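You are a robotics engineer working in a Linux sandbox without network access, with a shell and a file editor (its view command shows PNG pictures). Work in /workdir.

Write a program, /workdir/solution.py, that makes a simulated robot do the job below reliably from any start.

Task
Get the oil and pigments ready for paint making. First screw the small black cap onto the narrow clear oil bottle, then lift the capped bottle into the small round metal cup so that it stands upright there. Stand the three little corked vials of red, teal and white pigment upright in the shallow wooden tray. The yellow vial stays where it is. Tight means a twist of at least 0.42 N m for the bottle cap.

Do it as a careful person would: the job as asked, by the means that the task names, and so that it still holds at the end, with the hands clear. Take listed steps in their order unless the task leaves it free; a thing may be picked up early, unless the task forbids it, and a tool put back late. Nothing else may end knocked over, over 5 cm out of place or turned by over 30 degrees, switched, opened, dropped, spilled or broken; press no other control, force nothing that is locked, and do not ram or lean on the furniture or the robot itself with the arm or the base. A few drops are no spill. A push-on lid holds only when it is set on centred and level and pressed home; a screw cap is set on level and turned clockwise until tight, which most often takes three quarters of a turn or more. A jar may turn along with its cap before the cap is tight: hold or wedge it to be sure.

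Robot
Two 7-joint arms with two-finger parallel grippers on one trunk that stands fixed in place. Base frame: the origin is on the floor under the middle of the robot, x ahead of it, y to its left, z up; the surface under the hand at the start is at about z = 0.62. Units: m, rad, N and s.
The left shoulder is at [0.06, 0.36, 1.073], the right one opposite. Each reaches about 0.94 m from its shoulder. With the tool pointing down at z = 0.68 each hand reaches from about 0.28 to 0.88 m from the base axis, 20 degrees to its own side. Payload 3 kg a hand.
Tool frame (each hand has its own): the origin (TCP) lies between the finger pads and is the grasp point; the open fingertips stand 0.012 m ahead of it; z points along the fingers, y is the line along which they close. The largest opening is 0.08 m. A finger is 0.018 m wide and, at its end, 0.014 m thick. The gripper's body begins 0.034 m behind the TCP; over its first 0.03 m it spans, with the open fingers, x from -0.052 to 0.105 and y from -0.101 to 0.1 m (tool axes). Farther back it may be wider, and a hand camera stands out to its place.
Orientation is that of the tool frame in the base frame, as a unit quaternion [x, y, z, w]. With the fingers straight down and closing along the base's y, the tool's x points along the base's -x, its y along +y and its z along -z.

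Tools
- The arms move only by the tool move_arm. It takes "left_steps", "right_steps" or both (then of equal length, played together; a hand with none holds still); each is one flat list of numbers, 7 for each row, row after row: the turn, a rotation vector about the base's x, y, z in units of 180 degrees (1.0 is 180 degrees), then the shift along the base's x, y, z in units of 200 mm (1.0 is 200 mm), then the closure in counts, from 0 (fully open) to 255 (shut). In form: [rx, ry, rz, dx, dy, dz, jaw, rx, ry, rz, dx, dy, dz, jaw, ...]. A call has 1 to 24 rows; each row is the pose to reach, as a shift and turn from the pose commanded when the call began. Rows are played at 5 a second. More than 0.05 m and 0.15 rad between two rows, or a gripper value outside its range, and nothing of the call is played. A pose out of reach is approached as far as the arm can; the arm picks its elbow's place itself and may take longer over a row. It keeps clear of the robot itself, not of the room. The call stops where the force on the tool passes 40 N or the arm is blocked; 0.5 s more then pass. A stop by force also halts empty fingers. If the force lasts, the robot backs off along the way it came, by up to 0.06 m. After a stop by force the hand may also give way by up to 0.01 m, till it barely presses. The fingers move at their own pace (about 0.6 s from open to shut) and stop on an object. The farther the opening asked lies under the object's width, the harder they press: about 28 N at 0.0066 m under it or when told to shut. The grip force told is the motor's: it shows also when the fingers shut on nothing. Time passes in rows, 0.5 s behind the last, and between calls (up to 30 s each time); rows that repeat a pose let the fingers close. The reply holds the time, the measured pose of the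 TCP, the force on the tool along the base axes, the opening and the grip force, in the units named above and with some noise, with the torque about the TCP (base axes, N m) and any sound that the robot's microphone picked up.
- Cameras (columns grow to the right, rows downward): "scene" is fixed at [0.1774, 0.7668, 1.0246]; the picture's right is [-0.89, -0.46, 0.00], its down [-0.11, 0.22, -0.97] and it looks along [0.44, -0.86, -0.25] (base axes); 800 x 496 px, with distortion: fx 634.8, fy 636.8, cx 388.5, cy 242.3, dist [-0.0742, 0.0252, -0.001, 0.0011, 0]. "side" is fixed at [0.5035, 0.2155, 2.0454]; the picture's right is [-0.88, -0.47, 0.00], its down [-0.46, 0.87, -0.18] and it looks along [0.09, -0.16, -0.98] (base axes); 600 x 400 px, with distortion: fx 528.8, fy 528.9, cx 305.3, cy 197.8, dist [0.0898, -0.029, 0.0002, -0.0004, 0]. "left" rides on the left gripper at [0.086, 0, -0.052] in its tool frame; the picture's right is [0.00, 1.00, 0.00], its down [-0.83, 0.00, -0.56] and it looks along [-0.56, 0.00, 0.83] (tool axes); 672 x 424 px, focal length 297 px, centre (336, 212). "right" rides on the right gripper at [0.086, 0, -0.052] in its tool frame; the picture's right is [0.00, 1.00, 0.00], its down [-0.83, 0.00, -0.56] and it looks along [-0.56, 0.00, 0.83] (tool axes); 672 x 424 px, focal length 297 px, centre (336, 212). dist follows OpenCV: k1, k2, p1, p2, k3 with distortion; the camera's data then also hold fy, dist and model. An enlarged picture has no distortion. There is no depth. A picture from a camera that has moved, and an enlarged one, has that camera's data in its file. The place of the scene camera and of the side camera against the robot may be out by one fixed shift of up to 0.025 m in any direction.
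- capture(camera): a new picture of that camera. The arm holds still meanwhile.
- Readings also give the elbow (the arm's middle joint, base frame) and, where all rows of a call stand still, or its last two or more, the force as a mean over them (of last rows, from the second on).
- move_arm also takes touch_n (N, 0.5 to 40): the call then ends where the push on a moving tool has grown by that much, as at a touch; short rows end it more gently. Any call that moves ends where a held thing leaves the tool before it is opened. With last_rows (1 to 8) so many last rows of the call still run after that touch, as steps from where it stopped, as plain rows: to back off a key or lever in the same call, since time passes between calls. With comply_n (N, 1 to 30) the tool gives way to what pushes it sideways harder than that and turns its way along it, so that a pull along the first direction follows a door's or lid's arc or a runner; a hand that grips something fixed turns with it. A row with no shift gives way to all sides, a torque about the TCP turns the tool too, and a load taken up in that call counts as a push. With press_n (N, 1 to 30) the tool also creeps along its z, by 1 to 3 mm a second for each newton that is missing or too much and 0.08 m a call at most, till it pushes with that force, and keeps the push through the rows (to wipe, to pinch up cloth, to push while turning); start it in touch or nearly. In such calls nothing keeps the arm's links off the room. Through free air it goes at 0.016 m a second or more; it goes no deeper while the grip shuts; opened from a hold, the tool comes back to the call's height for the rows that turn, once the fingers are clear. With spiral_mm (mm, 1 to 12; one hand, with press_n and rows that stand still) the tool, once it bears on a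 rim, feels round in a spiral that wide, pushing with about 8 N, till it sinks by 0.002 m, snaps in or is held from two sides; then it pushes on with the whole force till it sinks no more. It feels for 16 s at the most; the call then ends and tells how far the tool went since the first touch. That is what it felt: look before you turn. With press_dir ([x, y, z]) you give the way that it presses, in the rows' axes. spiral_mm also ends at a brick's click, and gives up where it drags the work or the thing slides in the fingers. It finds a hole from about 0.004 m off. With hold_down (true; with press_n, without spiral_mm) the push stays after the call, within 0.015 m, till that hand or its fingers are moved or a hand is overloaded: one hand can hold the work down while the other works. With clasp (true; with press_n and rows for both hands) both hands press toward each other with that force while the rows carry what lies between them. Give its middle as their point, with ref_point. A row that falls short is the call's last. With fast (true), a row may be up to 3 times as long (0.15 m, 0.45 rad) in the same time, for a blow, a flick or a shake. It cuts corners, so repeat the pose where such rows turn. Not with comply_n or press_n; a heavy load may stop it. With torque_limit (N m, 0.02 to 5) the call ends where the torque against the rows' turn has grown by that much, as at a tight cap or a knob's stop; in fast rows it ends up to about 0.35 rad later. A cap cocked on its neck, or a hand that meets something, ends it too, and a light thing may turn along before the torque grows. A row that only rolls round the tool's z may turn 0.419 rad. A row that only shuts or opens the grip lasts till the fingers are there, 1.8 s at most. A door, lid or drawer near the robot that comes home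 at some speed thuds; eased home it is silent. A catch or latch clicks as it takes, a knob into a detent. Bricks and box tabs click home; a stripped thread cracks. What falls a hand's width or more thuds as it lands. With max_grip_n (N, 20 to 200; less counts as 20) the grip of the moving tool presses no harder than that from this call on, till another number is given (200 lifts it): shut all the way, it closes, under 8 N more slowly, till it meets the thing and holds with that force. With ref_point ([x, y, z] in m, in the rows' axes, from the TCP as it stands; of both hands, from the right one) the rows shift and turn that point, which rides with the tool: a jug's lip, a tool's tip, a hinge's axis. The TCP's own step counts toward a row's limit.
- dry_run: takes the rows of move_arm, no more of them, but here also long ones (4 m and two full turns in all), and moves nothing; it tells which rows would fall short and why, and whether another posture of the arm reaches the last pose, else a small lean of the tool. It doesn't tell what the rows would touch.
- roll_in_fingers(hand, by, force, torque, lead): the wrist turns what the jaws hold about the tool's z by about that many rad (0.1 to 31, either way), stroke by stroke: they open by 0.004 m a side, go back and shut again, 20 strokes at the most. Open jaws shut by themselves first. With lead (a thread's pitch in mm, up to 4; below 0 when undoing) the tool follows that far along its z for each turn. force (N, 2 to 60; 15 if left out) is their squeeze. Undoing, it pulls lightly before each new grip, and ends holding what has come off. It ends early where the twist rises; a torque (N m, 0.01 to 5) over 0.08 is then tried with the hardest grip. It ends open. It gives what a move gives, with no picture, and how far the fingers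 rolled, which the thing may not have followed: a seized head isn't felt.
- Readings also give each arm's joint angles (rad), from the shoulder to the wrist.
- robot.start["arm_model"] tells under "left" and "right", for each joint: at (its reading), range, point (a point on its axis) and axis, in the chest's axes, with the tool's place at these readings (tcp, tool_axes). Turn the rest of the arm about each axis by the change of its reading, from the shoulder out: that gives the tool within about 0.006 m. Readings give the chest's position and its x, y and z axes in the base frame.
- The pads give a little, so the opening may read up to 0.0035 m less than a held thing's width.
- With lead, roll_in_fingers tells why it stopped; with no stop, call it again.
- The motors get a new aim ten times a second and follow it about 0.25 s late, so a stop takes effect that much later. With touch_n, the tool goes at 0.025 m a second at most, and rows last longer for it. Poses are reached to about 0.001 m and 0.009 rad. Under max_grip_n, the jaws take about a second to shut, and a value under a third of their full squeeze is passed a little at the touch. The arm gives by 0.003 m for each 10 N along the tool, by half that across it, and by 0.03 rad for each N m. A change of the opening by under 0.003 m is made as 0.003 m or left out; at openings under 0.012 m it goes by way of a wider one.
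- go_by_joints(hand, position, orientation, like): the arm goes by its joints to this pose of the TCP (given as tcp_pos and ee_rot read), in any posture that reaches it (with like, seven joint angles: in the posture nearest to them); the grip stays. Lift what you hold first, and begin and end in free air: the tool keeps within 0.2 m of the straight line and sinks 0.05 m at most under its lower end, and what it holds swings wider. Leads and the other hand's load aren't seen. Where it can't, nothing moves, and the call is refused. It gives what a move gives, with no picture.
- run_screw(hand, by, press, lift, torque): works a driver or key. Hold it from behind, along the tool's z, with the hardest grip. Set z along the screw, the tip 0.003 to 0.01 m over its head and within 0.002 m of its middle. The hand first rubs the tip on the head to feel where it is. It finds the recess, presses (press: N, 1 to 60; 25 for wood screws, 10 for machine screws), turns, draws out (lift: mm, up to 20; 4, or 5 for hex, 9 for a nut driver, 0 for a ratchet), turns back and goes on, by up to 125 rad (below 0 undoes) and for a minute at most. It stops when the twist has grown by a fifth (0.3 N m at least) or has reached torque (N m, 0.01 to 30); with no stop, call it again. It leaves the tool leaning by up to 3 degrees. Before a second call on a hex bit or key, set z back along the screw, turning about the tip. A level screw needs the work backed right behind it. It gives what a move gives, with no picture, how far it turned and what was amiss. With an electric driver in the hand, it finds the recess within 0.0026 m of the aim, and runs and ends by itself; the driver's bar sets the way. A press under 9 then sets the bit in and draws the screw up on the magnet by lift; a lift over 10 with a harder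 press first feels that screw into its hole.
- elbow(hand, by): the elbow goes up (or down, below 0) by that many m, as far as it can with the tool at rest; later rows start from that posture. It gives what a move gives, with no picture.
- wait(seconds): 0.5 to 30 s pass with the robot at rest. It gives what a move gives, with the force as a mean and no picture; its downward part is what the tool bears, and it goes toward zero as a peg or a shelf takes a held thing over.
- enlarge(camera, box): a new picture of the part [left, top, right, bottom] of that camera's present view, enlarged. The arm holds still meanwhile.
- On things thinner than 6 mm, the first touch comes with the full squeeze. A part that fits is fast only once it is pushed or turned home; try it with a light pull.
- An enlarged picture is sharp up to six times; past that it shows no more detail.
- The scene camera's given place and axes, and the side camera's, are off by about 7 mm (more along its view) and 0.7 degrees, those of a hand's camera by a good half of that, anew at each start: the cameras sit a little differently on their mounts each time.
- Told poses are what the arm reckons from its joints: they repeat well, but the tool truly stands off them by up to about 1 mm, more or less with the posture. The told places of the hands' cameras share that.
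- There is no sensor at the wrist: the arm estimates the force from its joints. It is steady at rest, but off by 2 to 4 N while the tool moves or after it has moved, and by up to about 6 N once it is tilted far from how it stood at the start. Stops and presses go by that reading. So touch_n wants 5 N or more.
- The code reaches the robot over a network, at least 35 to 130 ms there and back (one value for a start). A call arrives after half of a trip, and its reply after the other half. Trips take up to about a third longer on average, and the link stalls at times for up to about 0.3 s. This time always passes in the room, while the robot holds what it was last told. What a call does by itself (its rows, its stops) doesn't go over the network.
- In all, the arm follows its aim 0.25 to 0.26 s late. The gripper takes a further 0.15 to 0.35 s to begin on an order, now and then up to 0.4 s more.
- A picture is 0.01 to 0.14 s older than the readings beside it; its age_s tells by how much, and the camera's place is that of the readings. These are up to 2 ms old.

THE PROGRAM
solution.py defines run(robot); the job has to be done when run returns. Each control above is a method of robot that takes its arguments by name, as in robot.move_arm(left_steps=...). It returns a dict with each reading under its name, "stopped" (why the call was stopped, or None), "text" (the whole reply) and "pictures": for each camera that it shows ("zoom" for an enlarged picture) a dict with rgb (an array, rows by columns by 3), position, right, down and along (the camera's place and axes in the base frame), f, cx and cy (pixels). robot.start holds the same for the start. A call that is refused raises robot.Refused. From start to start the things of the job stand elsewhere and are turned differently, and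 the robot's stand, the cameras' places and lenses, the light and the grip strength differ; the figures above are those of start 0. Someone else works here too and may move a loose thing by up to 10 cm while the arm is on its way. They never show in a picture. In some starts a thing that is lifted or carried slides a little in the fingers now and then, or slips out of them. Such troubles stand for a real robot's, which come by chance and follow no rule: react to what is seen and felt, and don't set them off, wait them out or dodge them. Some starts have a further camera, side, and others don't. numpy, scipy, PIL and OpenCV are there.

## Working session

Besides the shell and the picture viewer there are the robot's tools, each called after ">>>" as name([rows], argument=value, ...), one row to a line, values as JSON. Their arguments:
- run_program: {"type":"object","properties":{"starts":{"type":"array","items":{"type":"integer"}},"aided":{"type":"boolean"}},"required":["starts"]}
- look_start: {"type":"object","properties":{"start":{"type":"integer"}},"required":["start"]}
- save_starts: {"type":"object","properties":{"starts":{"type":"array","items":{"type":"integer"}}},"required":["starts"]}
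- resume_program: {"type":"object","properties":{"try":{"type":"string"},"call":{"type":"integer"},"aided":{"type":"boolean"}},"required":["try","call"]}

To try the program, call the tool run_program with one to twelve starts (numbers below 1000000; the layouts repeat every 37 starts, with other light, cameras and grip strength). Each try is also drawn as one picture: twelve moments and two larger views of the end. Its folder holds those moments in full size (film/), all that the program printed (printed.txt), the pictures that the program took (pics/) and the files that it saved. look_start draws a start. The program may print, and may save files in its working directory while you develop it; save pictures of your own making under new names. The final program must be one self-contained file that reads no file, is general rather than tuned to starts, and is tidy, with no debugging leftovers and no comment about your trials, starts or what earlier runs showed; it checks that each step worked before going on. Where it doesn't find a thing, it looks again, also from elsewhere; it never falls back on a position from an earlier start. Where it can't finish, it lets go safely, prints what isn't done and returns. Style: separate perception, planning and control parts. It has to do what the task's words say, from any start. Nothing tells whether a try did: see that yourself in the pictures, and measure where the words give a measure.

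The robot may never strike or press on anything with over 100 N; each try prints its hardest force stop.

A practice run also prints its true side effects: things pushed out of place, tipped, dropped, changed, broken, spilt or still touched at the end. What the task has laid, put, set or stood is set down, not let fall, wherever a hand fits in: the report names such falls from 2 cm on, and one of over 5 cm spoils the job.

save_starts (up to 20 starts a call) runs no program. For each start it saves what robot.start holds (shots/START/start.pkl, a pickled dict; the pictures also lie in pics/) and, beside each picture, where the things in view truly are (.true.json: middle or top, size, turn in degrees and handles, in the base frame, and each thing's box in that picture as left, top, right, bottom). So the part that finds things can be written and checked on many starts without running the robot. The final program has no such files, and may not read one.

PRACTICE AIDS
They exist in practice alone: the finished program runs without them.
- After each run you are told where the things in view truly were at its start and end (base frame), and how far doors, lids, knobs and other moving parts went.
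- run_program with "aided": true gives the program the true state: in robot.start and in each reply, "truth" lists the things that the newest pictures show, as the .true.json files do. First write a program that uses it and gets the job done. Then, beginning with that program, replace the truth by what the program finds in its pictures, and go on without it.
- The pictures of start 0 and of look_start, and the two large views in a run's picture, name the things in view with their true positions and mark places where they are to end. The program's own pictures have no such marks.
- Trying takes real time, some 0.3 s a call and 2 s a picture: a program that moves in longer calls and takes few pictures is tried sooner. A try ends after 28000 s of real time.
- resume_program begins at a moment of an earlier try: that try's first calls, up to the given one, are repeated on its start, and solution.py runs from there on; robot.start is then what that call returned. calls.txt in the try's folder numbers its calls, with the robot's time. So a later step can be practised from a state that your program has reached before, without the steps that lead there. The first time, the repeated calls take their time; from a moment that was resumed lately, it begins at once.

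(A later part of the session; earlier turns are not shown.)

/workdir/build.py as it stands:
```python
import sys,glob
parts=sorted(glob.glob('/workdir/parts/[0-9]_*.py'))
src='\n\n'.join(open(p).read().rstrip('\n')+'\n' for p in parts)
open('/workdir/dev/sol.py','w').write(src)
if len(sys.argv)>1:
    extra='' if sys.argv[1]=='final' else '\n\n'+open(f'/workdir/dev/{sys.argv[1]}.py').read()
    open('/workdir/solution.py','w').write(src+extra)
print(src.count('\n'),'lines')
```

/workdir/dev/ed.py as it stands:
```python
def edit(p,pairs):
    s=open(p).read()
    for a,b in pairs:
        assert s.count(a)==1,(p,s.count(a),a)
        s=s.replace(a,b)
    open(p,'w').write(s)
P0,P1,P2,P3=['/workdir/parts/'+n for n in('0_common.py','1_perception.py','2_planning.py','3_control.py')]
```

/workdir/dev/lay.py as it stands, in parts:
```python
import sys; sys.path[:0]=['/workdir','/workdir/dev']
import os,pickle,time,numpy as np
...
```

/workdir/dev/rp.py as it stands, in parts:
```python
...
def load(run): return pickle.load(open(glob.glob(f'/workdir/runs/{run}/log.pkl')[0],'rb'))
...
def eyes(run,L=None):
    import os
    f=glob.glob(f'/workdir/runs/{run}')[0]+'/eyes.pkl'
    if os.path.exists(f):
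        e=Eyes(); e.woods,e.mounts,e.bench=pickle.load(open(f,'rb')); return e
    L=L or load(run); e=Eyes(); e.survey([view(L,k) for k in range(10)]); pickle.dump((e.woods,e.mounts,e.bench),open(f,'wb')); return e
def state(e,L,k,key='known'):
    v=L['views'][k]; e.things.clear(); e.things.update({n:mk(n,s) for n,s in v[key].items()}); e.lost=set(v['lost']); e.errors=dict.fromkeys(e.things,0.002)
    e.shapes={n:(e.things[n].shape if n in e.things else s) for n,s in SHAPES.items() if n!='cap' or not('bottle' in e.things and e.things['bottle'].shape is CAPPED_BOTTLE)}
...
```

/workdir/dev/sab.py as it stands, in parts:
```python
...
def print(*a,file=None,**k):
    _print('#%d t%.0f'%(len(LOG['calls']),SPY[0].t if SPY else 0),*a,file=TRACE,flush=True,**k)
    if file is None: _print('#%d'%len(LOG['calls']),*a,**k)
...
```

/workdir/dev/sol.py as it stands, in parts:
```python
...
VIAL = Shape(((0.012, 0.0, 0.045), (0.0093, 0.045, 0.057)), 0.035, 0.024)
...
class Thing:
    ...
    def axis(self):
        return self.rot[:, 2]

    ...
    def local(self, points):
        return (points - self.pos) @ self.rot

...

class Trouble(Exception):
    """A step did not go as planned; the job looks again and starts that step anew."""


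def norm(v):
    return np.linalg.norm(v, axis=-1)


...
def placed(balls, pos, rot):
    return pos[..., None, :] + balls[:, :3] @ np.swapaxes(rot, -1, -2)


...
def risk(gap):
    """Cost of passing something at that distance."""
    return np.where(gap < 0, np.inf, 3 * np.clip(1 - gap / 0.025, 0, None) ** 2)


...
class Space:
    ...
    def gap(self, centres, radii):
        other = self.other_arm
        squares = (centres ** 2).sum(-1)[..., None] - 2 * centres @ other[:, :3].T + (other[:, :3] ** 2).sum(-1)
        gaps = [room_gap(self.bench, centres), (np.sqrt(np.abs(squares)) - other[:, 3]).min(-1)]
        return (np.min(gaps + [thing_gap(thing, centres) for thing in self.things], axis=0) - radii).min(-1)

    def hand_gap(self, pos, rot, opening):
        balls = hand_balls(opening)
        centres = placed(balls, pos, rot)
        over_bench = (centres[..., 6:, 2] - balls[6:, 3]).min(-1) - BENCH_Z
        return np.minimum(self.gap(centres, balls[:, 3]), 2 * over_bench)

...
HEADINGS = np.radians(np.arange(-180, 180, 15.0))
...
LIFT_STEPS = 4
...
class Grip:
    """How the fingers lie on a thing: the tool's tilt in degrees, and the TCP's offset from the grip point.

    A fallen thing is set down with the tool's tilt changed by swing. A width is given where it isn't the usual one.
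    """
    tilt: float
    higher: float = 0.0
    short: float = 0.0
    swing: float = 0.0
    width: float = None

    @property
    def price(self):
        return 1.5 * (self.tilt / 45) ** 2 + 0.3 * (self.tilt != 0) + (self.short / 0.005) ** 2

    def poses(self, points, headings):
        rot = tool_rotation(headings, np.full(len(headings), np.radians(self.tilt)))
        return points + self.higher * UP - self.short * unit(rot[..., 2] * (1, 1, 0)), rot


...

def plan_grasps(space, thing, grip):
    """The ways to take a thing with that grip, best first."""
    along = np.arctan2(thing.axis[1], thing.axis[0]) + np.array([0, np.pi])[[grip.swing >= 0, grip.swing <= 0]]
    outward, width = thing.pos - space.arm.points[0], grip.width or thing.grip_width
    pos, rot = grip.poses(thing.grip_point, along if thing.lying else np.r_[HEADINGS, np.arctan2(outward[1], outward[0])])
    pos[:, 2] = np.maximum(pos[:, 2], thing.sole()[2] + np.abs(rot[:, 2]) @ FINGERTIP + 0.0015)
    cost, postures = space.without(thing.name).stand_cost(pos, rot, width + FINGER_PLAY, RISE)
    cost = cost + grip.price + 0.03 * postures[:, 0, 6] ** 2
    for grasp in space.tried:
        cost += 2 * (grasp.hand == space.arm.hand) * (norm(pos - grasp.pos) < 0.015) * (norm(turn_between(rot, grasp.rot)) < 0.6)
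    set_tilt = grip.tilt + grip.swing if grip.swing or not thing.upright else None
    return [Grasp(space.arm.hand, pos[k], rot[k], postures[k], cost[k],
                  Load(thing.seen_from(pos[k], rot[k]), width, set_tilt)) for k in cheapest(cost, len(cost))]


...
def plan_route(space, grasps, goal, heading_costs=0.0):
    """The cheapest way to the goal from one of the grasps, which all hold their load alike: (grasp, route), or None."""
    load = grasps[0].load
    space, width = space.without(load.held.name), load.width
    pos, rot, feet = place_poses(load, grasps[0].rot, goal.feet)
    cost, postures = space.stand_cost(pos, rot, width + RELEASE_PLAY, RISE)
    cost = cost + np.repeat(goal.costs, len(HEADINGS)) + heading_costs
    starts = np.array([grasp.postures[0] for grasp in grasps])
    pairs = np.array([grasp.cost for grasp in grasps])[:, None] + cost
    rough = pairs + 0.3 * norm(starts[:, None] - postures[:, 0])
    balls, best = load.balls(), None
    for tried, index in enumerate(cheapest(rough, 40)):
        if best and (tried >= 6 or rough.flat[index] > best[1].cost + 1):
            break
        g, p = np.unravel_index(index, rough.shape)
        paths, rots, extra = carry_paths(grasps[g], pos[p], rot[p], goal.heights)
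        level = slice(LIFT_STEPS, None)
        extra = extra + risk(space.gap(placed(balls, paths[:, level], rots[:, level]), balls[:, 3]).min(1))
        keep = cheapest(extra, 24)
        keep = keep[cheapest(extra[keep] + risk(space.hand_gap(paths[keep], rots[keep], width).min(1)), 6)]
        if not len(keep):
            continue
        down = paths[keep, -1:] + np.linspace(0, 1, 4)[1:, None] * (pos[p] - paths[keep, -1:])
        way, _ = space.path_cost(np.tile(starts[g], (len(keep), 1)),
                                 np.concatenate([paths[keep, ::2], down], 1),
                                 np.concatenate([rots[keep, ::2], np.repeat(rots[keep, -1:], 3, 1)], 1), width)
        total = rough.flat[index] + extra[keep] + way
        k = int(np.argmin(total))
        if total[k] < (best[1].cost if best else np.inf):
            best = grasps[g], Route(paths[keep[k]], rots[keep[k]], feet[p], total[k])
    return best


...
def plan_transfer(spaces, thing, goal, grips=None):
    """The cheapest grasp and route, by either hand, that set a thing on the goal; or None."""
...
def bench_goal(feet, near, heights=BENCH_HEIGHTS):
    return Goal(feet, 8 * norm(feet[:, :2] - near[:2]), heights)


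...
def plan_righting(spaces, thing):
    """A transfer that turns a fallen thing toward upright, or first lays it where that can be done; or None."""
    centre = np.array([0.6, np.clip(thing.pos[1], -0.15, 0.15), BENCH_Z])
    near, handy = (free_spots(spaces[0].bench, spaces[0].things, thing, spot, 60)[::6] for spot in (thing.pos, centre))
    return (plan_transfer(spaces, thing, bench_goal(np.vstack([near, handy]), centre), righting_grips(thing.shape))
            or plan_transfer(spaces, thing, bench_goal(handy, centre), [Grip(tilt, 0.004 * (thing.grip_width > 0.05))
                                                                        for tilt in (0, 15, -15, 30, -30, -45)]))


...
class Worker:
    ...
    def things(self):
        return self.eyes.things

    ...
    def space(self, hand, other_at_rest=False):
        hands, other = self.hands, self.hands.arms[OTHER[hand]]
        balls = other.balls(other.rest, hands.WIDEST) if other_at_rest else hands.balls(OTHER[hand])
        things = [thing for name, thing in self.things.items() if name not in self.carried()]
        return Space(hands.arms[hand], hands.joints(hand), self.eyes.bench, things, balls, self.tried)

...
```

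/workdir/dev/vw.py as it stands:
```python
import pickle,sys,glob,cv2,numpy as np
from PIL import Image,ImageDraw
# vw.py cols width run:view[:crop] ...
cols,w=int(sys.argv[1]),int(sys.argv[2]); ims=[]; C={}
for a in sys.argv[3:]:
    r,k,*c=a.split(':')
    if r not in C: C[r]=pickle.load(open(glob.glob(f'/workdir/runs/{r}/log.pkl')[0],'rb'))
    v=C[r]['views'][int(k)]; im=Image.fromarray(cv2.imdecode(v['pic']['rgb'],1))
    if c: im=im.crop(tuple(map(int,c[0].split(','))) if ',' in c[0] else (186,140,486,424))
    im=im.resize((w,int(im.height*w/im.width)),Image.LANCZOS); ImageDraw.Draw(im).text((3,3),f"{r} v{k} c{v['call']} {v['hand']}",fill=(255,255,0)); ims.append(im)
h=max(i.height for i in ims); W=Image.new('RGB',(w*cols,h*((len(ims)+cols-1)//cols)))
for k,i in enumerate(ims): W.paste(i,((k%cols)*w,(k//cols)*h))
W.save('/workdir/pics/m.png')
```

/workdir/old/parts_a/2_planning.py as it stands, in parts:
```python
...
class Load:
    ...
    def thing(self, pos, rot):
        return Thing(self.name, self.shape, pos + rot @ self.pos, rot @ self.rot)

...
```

View /workdir/pics/m.png

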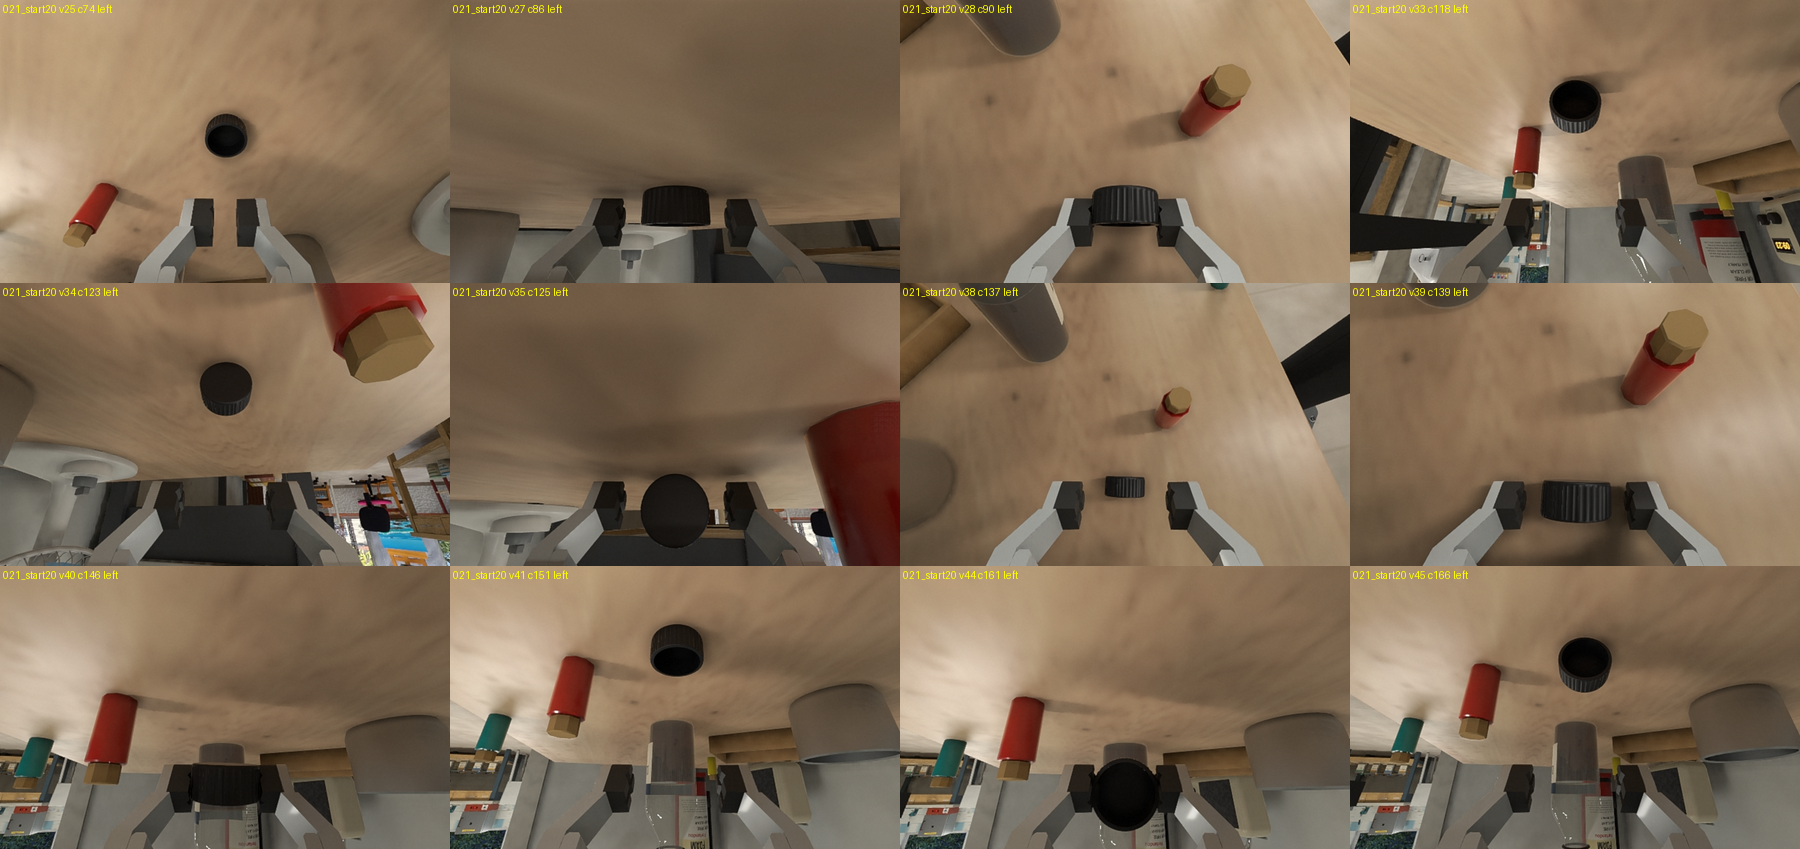

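```bash
cd /workdir && export OMP_NUM_THREADS=1 OPENBLAS_NUM_THREADS=1 && for s in 18 19; do grep -n -A14 "SAB dropped" runs/021_start$s/trace.txt | tail -32; done
```

```text
3:#38 t83 SAB dropped cap [0.559 0.059 0.76 ]
4-#38 t83 Trouble: the cap slipped out of the fingers
5-#49 t105 overview
6-#50 t105   v15 cap found [0.533 0.145 0.628] [0. 0. 1.]
7-#51 t105 pick bottle right tilt15 [0.424 0.183 0.781] c0.5
8-#59 t127 set_down right [0.382 0.207 0.62 ]
9-#61 t131    height 0.4
10-#64 t134 hold_bottle None right tilt-88 [0.38  0.204 0.688] c1.3
11-#74 t151 pick cap left tilt0 [0.534 0.146 0.634] c0.4
12-#83 t165   v26 slid cap [-1.8 -0.  -0.4] tilt 0
13-#88 t173    height -0.2
14-#88 t173 screw_cap left
15-#111 t217 pick bottle right tilt15 [0.382 0.207 0.784] c0.5
16-#123 t238 set_down right [0.768 0.037 0.628]
17-#126 t245    height -0.2
--
22:#161 t304 SAB dropped teal [ 0.736 -0.168  0.714]
23-#161 t304 Trouble: the teal slipped out of the fingers
24-#165 t311 overview
25-#169 t315   v43 teal found [ 0.717 -0.18   0.637] [-0.81 -0.59  0.  ]
26-#180 t345   v48 white found [ 0.691 -0.158  0.637] [0.77 0.64 0.  ]
27-#180 t345 stand_up 
28-#180 t345 Trouble: no way to stand the teal up
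29-#181 t353 stand_up 
30-#181 t353 Trouble: no way to stand the teal up
31-#181 t353 stand_up 
32-#181 t353 Trouble: no way to stand the teal up
33-#181 t353 stand_up 
34-#181 t353 Trouble: no way to stand the teal up
35-#181 t353 stand_up 
36-#181 t353 Trouble: no way to stand the teal up
3:#38 t78 SAB dropped cap [0.518 0.048 0.834]
4-#38 t78 Trouble: the cap slipped out of the fingers
5-#46 t93 overview
6-#47 t93   v16 cap found [ 0.981 -0.48   0.628] [0. 0. 1.]
7-#48 t93   v17 cap moved 781.9 [0.859 0.292 0.637] [ 1. -0.  0.]
8-#52 t99 stand_up 
9-#52 t99 Trouble: no way to stand the cap up
10-#54 t103 stand_up 
11-#54 t103 Trouble: no way to stand the cap up
12-#54 t103 stand_up 
13-#54 t103 Trouble: no way to stand the cap up
14-#54 t103 stand_up 
15-#54 t103 Trouble: no way to stand the cap up
16-#54 t103 stand_up 
17-#54 t103 Trouble: no way to stand the cap up
--
31:#108 t205 SAB dropped red [ 0.772 -0.055  0.718]
32-#108 t205 Trouble: the red slipped out of the fingers
33-#111 t211 overview
34-#113 t211   v36 red found [ 0.778 -0.061  0.637] [ 0.24 -0.97  0.  ]
35-#113 t211 stand_up 
36-#113 t211 Trouble: no way to stand the red up
37-#113 t211 stand_up 
38-#113 t211 Trouble: no way to stand the red up
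39-#113 t211 stand_up 
40-#113 t211 Trouble: no way to stand the red up
41-#113 t211 stand_up 
42-#113 t211 Trouble: no way to stand the red up
43-#113 t211 stand_up 
44-#113 t211 Trouble: no way to stand the red up
45-#113 t211 stand_up 
```

```bash
cd /workdir && export OMP_NUM_THREADS=1 OPENBLAS_NUM_THREADS=1 && cat > dev/q2.py <<'E'
from rp import *
for run,k in (('021_start18',49),('021_start19',37),('021_start19',18),('021_start22',-1)):
    L=load(run); e=eyes(run,L); k=min(k,len(L['views'])-1); state(e,L,k)
    tray=e.things['tray']; print(run,'tray',tray.pos,np.degrees(np.arctan2(tray.rot[1,0],tray.rot[0,0])),e.bench)
    for n,t in e.things.items(): print('  ',n,t.middle,t.axis,'local',tray.local(t.middle)*1e3,t.axis@tray.rot)
E
cd dev && python3 q2.py; cd ..; python3 dev/vw.py 2 670 021_start18:43 021_start18:48 021_start19:36 021_start19:17
```

```text
021_start18 tray [ 0.728 -0.15   0.62 ] 68.96547907391162 Bench(low=array([ 0.31 , -0.525]), high=array([1.025, 0.465]), fan=array([0.83 , 0.265]), clutter=((array([ 0.875, -0.51 ]), array([ 1.035, -0.22 ])), (array([0.91, 0.31]), array([1.035, 0.475]))))
   tray [ 0.728 -0.15   0.635] [0. 0. 1.] local [ 0.  0. 15.] [0. 0. 1.]
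   cup [0.768 0.037 0.65 ] [0. 0. 1.] local [188.942  28.81   30.   ] [0. 0. 1.]
   bottle [0.769 0.037 0.714] [-0. -0.  1.] local [188.444  28.497  94.   ] [-0.  0.  1.]
   red [ 0.398 -0.056  0.648] [0. 0. 1.] local [-31.541 341.376  28.5  ] [0. 0. 1.]
   teal [ 0.716 -0.178  0.637] [-0.827 -0.562  0.   ] local [-31.01   -0.042  17.   ] [-0.821  0.571  0.   ]
   yellow [ 0.739 -0.301  0.648] [0. 0. 1.] local [-137.31   -65.192   28.5  ] [0. 0. 1.]
   white [ 0.691 -0.158  0.637] [0.77  0.638 0.   ] local [-20.96   31.376  17.   ] [ 0.872 -0.49   0.   ]
021_start19 tray [ 0.799 -0.1    0.62 ] 83.69438823233976 Bench(low=array([ 0.36, -0.48]), high=array([1.075, 0.515]), fan=array([0.88 , 0.315]), clutter=((array([ 0.925, -0.455]), array([ 1.085, -0.165])),))
   tray [ 0.799 -0.1    0.635] [0. 0. 1.] local [ 0.  0. 15.] [0. 0. 1.]
   cup [0.8   0.088 0.65 ] [0. 0. 1.] local [186.822  19.424  30.   ] [0. 0. 1.]
   bottle [0.516 0.048 0.704] [0. 0. 1.] local [115.902 296.767  84.   ] [0. 0. 1.]
   red [ 0.778 -0.061  0.637] [ 0.244 -0.97   0.   ] local [36.548 24.533 17.   ] [-0.937 -0.349  0.   ]
   teal [ 0.785 -0.098  0.654] [-0.  0.  1.] local [ 0.104 13.958 33.5  ] [0. 0. 1.]
   yellow [ 0.79  -0.251  0.648] [0. 0. 1.] local [-151.123   -7.909   28.5  ] [0. 0. 1.]
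   white [ 0.791 -0.144  0.654] [-0.  0.  1.] local [-44.608   2.562  33.5  ] [0. 0. 1.]
   cap [0.859 0.293 0.637] [ 1.    -0.004  0.   ] local [397.628 -16.782  17.   ] [ 0.106 -0.994  0.   ]
021_start19 tray [ 0.798 -0.1    0.62 ] 83.15402393039483 Bench(low=array([ 0.36, -0.48]), high=array([1.075, 0.515]), fan=array([0.88 , 0.315]), clutter=((array([ 0.925, -0.455]), array([ 1.085, -0.165])),))
   tray [ 0.798 -0.1    0.635] [0. 0. 1.] local [ 0.  0. 15.] [0. 0. 1.]
   cup [0.8   0.088 0.65 ] [0. 0. 1.] local [186.594  20.203  30.   ] [0. 0. 1.]
   bottle [0.518 0.048 0.704] [0. 0. 1.] local [112.949 295.571  84.   ] [0. 0. 1.]
   red [0.439 0.106 0.648] [0. 0. 1.] local [161.088 380.574  28.5  ] [0. 0. 1.]
   teal [ 0.837 -0.249  0.648] [0. 0. 1.] local [-143.299  -56.567   28.5  ] [0. 0. 1.]
   yellow [ 0.791 -0.251  0.648] [0. 0. 1.] local [-150.987  -10.545   28.5  ] [0. 0. 1.]
   white [ 0.585 -0.242  0.648] [0. 0. 1.] local [-166.624  194.705   28.5  ] [0. 0. 1.]
   cap [0.859 0.292 0.637] [ 1. -0.  0.] local [396.095 -13.49   17.   ] [ 0.119 -0.993  0.   ]
021_start22 tray [ 0.715 -0.094  0.62 ] 98.46053663002866 Bench(low=array([ 0.36 , -0.475]), high=array([1.07 , 0.515]), fan=array([0.88 , 0.315]), clutter=((array([ 0.925, -0.445]), array([ 1.08, -0.17])),))
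   tray [ 0.715 -0.094  0.635] [0. 0. 1.] local [ 0.  0. 15.] [0. 0. 1.]
   cup [ 0.869 -0.005  0.65 ] [0. 0. 1.] local [  65.689 -165.736   30.   ] [0. 0. 1.]
   bottle [0.432 0.18  0.704] [0. 0. 1.] local [312.904 239.14   84.   ] [0. 0. 1.]
   red [ 0.476 -0.184  0.648] [0. 0. 1.] local [-53.005 248.981  28.5  ] [0. 0. 1.]
   teal [ 0.687 -0.081  0.637] [-0.514  0.858  0.   ] local [17.328 24.884 17.   ] [0.924 0.382 0.   ]
   yellow [ 0.791 -0.251  0.648] [0. 0. 1.] local [-165.778  -53.021   28.5  ] [0. 0. 1.]
   white [ 0.583 -0.45   0.648] [0. 0. 1.] local [-332.706  182.689   28.5  ] [0. 0. 1.]
   cap [1.068 0.003 0.628] [0. 0. 1.] local [  44.525 -364.165    8.   ] [0. 0. 1.]
```

View /workdir/pics/m.png

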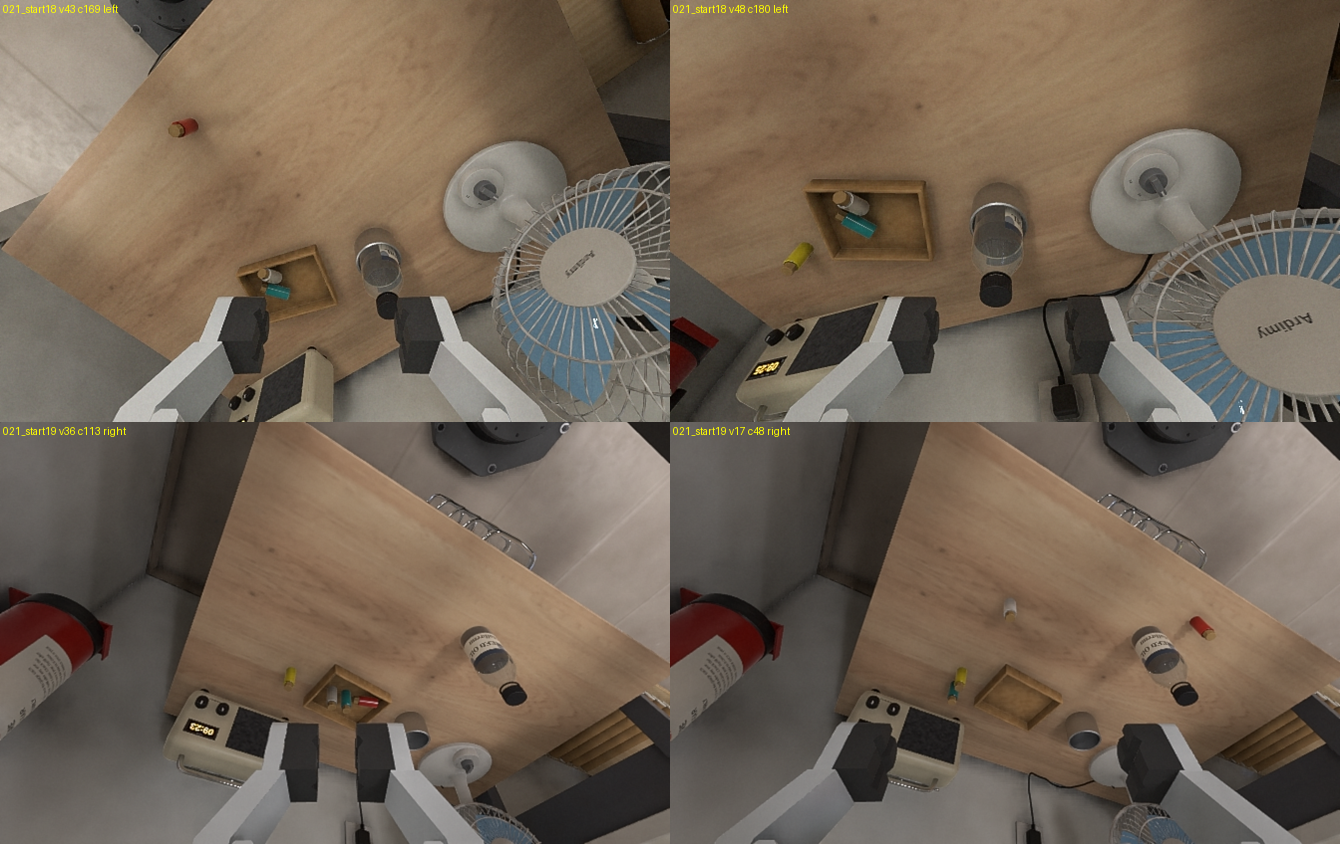

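```bash
cd /workdir && export OMP_NUM_THREADS=1 OPENBLAS_NUM_THREADS=1 && cp -r parts old/parts_d && cat > /tmp/e1.py <<'E'
import sys; sys.path.insert(0,'/workdir/dev')
from ed import *
edit(P0,[('''class Trouble(Exception):
    """A step did not go as planned; the job looks again and starts that step anew."""
''','''class Trouble(Exception):
    """A step did not go as planned; the job looks again and starts that step anew."""


class Impasse(Trouble):
    """A step can't be begun as things are."""
''')])
edit(P2,[
('''    A fallen thing is set down with the tool's tilt changed by swing. A width is given where it isn't the usual one.
''','''    A fallen thing is set down with the tool's tilt changed by swing; endwise takes it by its two ends.
    A width is given where it isn't the usual one.
'''),
('''    width: float = None

    @property
    def price''','''    width: float = None
    endwise: bool = False

    @property
    def price'''),
('''def plan_grasps(space, thing, grip):
    """The ways to take a thing with that grip, best first."""
    along = np.arctan2(thing.axis[1], thing.axis[0]) + np.array([0, np.pi])[[grip.swing >= 0, grip.swing <= 0]]
    outward, width = thing.pos - space.arm.points[0], grip.width or thing.grip_width
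    pos, rot = grip.poses(thing.grip_point, along if thing.lying else np.r_[HEADINGS, np.arctan2(outward[1], outward[0])])
''','''def shifting_grips(thing):
    """The grips with which a fallen thing may be laid elsewhere as it is."""
    tilts = (0, 15, -15, 30, -30, -45)
    across = [Grip(tilt, 0.004 * (thing.grip_width > 0.05)) for tilt in tilts]
    return across + [Grip(tilt, width=VIAL.height, endwise=True) for tilt in tilts if thing.shape is VIAL]


def plan_grasps(space, thing, grip):
    """The ways to take a thing with that grip, best first."""
    along = np.arctan2(thing.axis[1], thing.axis[0]) + grip.endwise * np.pi / 2
    along = along + np.array([0, np.pi])[[grip.swing >= 0, grip.swing <= 0]]
    outward, width = thing.pos - space.arm.points[0], grip.width or thing.grip_width
    pos, rot = grip.poses(thing.middle if grip.endwise else thing.grip_point,
                          along if thing.lying else np.r_[HEADINGS, np.arctan2(outward[1], outward[0])])
'''),
('''    cost = cost + np.repeat(goal.costs, len(HEADINGS)) + heading_costs
''','''    cost = cost + np.repeat(goal.costs, len(HEADINGS)) + heading_costs
    balls, best = load.balls(), None
    if load.set_tilt is not None:
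        cost += risk(space.gap(placed(balls, pos, rot), balls[:, 3]))
'''),
('''    balls, best = load.balls(), None
    for tried''','''    for tried'''),
('''        level = slice(LIFT_STEPS, None)
        extra = extra''','''        level, lifted = slice(LIFT_STEPS, None), slice(2, None, 2)
        extra = extra'''),
('''risk(space.hand_gap(paths[keep], rots[keep], width).min(1)), 6)]''','''risk(space.hand_gap(paths[keep, 2:], rots[keep, 2:], width).min(1)), 6)]'''),
('''np.concatenate([paths[keep, ::2], down], 1),''','''np.concatenate([paths[keep, lifted], down], 1),'''),
('''np.concatenate([rots[keep, ::2], np''','''np.concatenate([rots[keep, lifted], np'''),
('''            or plan_transfer(spaces, thing, bench_goal(handy, centre), [Grip(tilt, 0.004 * (thing.grip_width > 0.05))
                                                                        for tilt in (0, 15, -15, 30, -30, -45)]))
''','''            or plan_transfer(spaces, thing, bench_goal(handy, centre), shifting_grips(thing)))
'''),
])
E
python3 /tmp/e1.py && python3 build.py && cat dev/t2.py && cat dev/lay.py
```

```text
1941 lines
from lay import *
S=[int(a) for a in sys.argv[1:]] or range(37)
for s in S:
    st,T,B=layout(s); arms={h:Arm(st,h) for h in HANDS}; q=homes(arms); t=time.time(); o=f"{s} n{len(T)} {T['bottle'].pos[:2]} "
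    sp=lambda: spaces(arms,T,B,q)
    def tr(g):
        way=plan_transit(sp()[HANDS.index(g.hand)],g.postures[-1]); return 'NOWAY' if way is None else f'w{len(way)}'
    def f(p): return 'NONE' if not p else '%s%d %.1f %s'%(p[0].hand[0],tilt_of(p[0].rot),p[1].cost,tr(p[0]))
    c=plan_capping(sp(),T['bottle'],T['cap'])
    if not c or c.cost>5:
        if c: o+='(%.1f) '%c.cost
        p=plan_work_spot(sp(),T['bottle'],T['cap']); o+='move '+f(p)
        if p: o+=f' to {p[1].foot[:2]} '; T['bottle'].pos=p[1].foot; c=plan_capping(sp(),T['bottle'],T['cap'])
    if c: o+='hold %s az%d %.1f/%.1f %s'%(c.hold.hand[0],np.degrees(np.arctan2(c.hold.rot[1,2],c.hold.rot[0,2])),c.hold.cost,c.cost,tr(c.hold))
    del T['cap']; T['bottle'].shape=CAPPED_BOTTLE
    def deliver(names,goalf):
        o=''
        while names:
            g=goalf(names); p=plan_delivery(sp(),[T[v] for v in names],g)
            if not p: return o+' NONE'
            direct=norm(g.feet-p[1].foot).min()<1e-6; o+=' '+'stage:'*int(not direct)+f(p); n=p[0].load.held.name; T[n].pos=p[1].foot
            if direct: names.remove(n)
            if len(o)>150: break
        return o
    o+=' | cup'+deliver(['bottle'],lambda n:cup_goal(sp(),T['cup'])); T['bottle'].pos=T['cup'].pos+UP*CUP_FLOOR
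    o+=' | vials'+deliver([v for v in VIALS if v in T],lambda n:tray_goal(sp(),T['tray'],[T[v] for v in n]))
    print(o,'%.0fs'%(time.time()-t),flush=True)
import sys; sys.path[:0]=['/workdir','/workdir/dev']
import os,pickle,time,numpy as np
from sol import *
from tools_lay2 import things as _things
np.set_printoptions(precision=3,suppress=True,linewidth=200)
def true_bench(sh):
    return Bench(np.array([0.358,-0.528])+sh,np.array([1.075,0.468])+sh,np.array([0.880,0.265])+sh,((np.array([0.922,-0.492])+sh,np.array([1.085,-0.22])+sh),))
def layout(s):
    st=pickle.load(open(f'/workdir/shots/{s}/start.pkl','rb')); T={}; vs=list(VIALS)
    full=[k for k in (s+37,s+74) if os.path.exists(f'/workdir/shots/{k}')]+[s]
    th={}
    for k in full: th.update(_things(k))
    for t in th.values():
        n={'bottle cap':'cap','linseed oil bottle':'bottle','medium cup':'cup','pigment vial':'v','vial tray':'tray'}.get(t['name'])
        if n=='v': n='yellow' if t['yaw']==0 and 'yellow' not in T else vs.pop(0)
        if n: T[n]=Thing(n,SHAPES[n],np.array([*t['centre'][:2],BENCH_Z]),yawed(np.radians(t['yaw'])))
    if 'cap' not in T: T['cap']=Thing('cap',CAP,T['yellow'].pos+[-0.18,0.36,0])
    return st,T,true_bench(T['cap'].pos[:2]-[0.61,0.06])
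def homes(arms): return {h:arms[h].rest for h in HANDS}
def spaces(arms,T,B,q): return [Space(arms[h],q[h],B,list(T.values()),arms[OTHER[h]].balls(q[OTHER[h]],0.08)) for h in HANDS]
def tilt_of(R): return round(np.degrees(np.arcsin(-R[2,0])))
```

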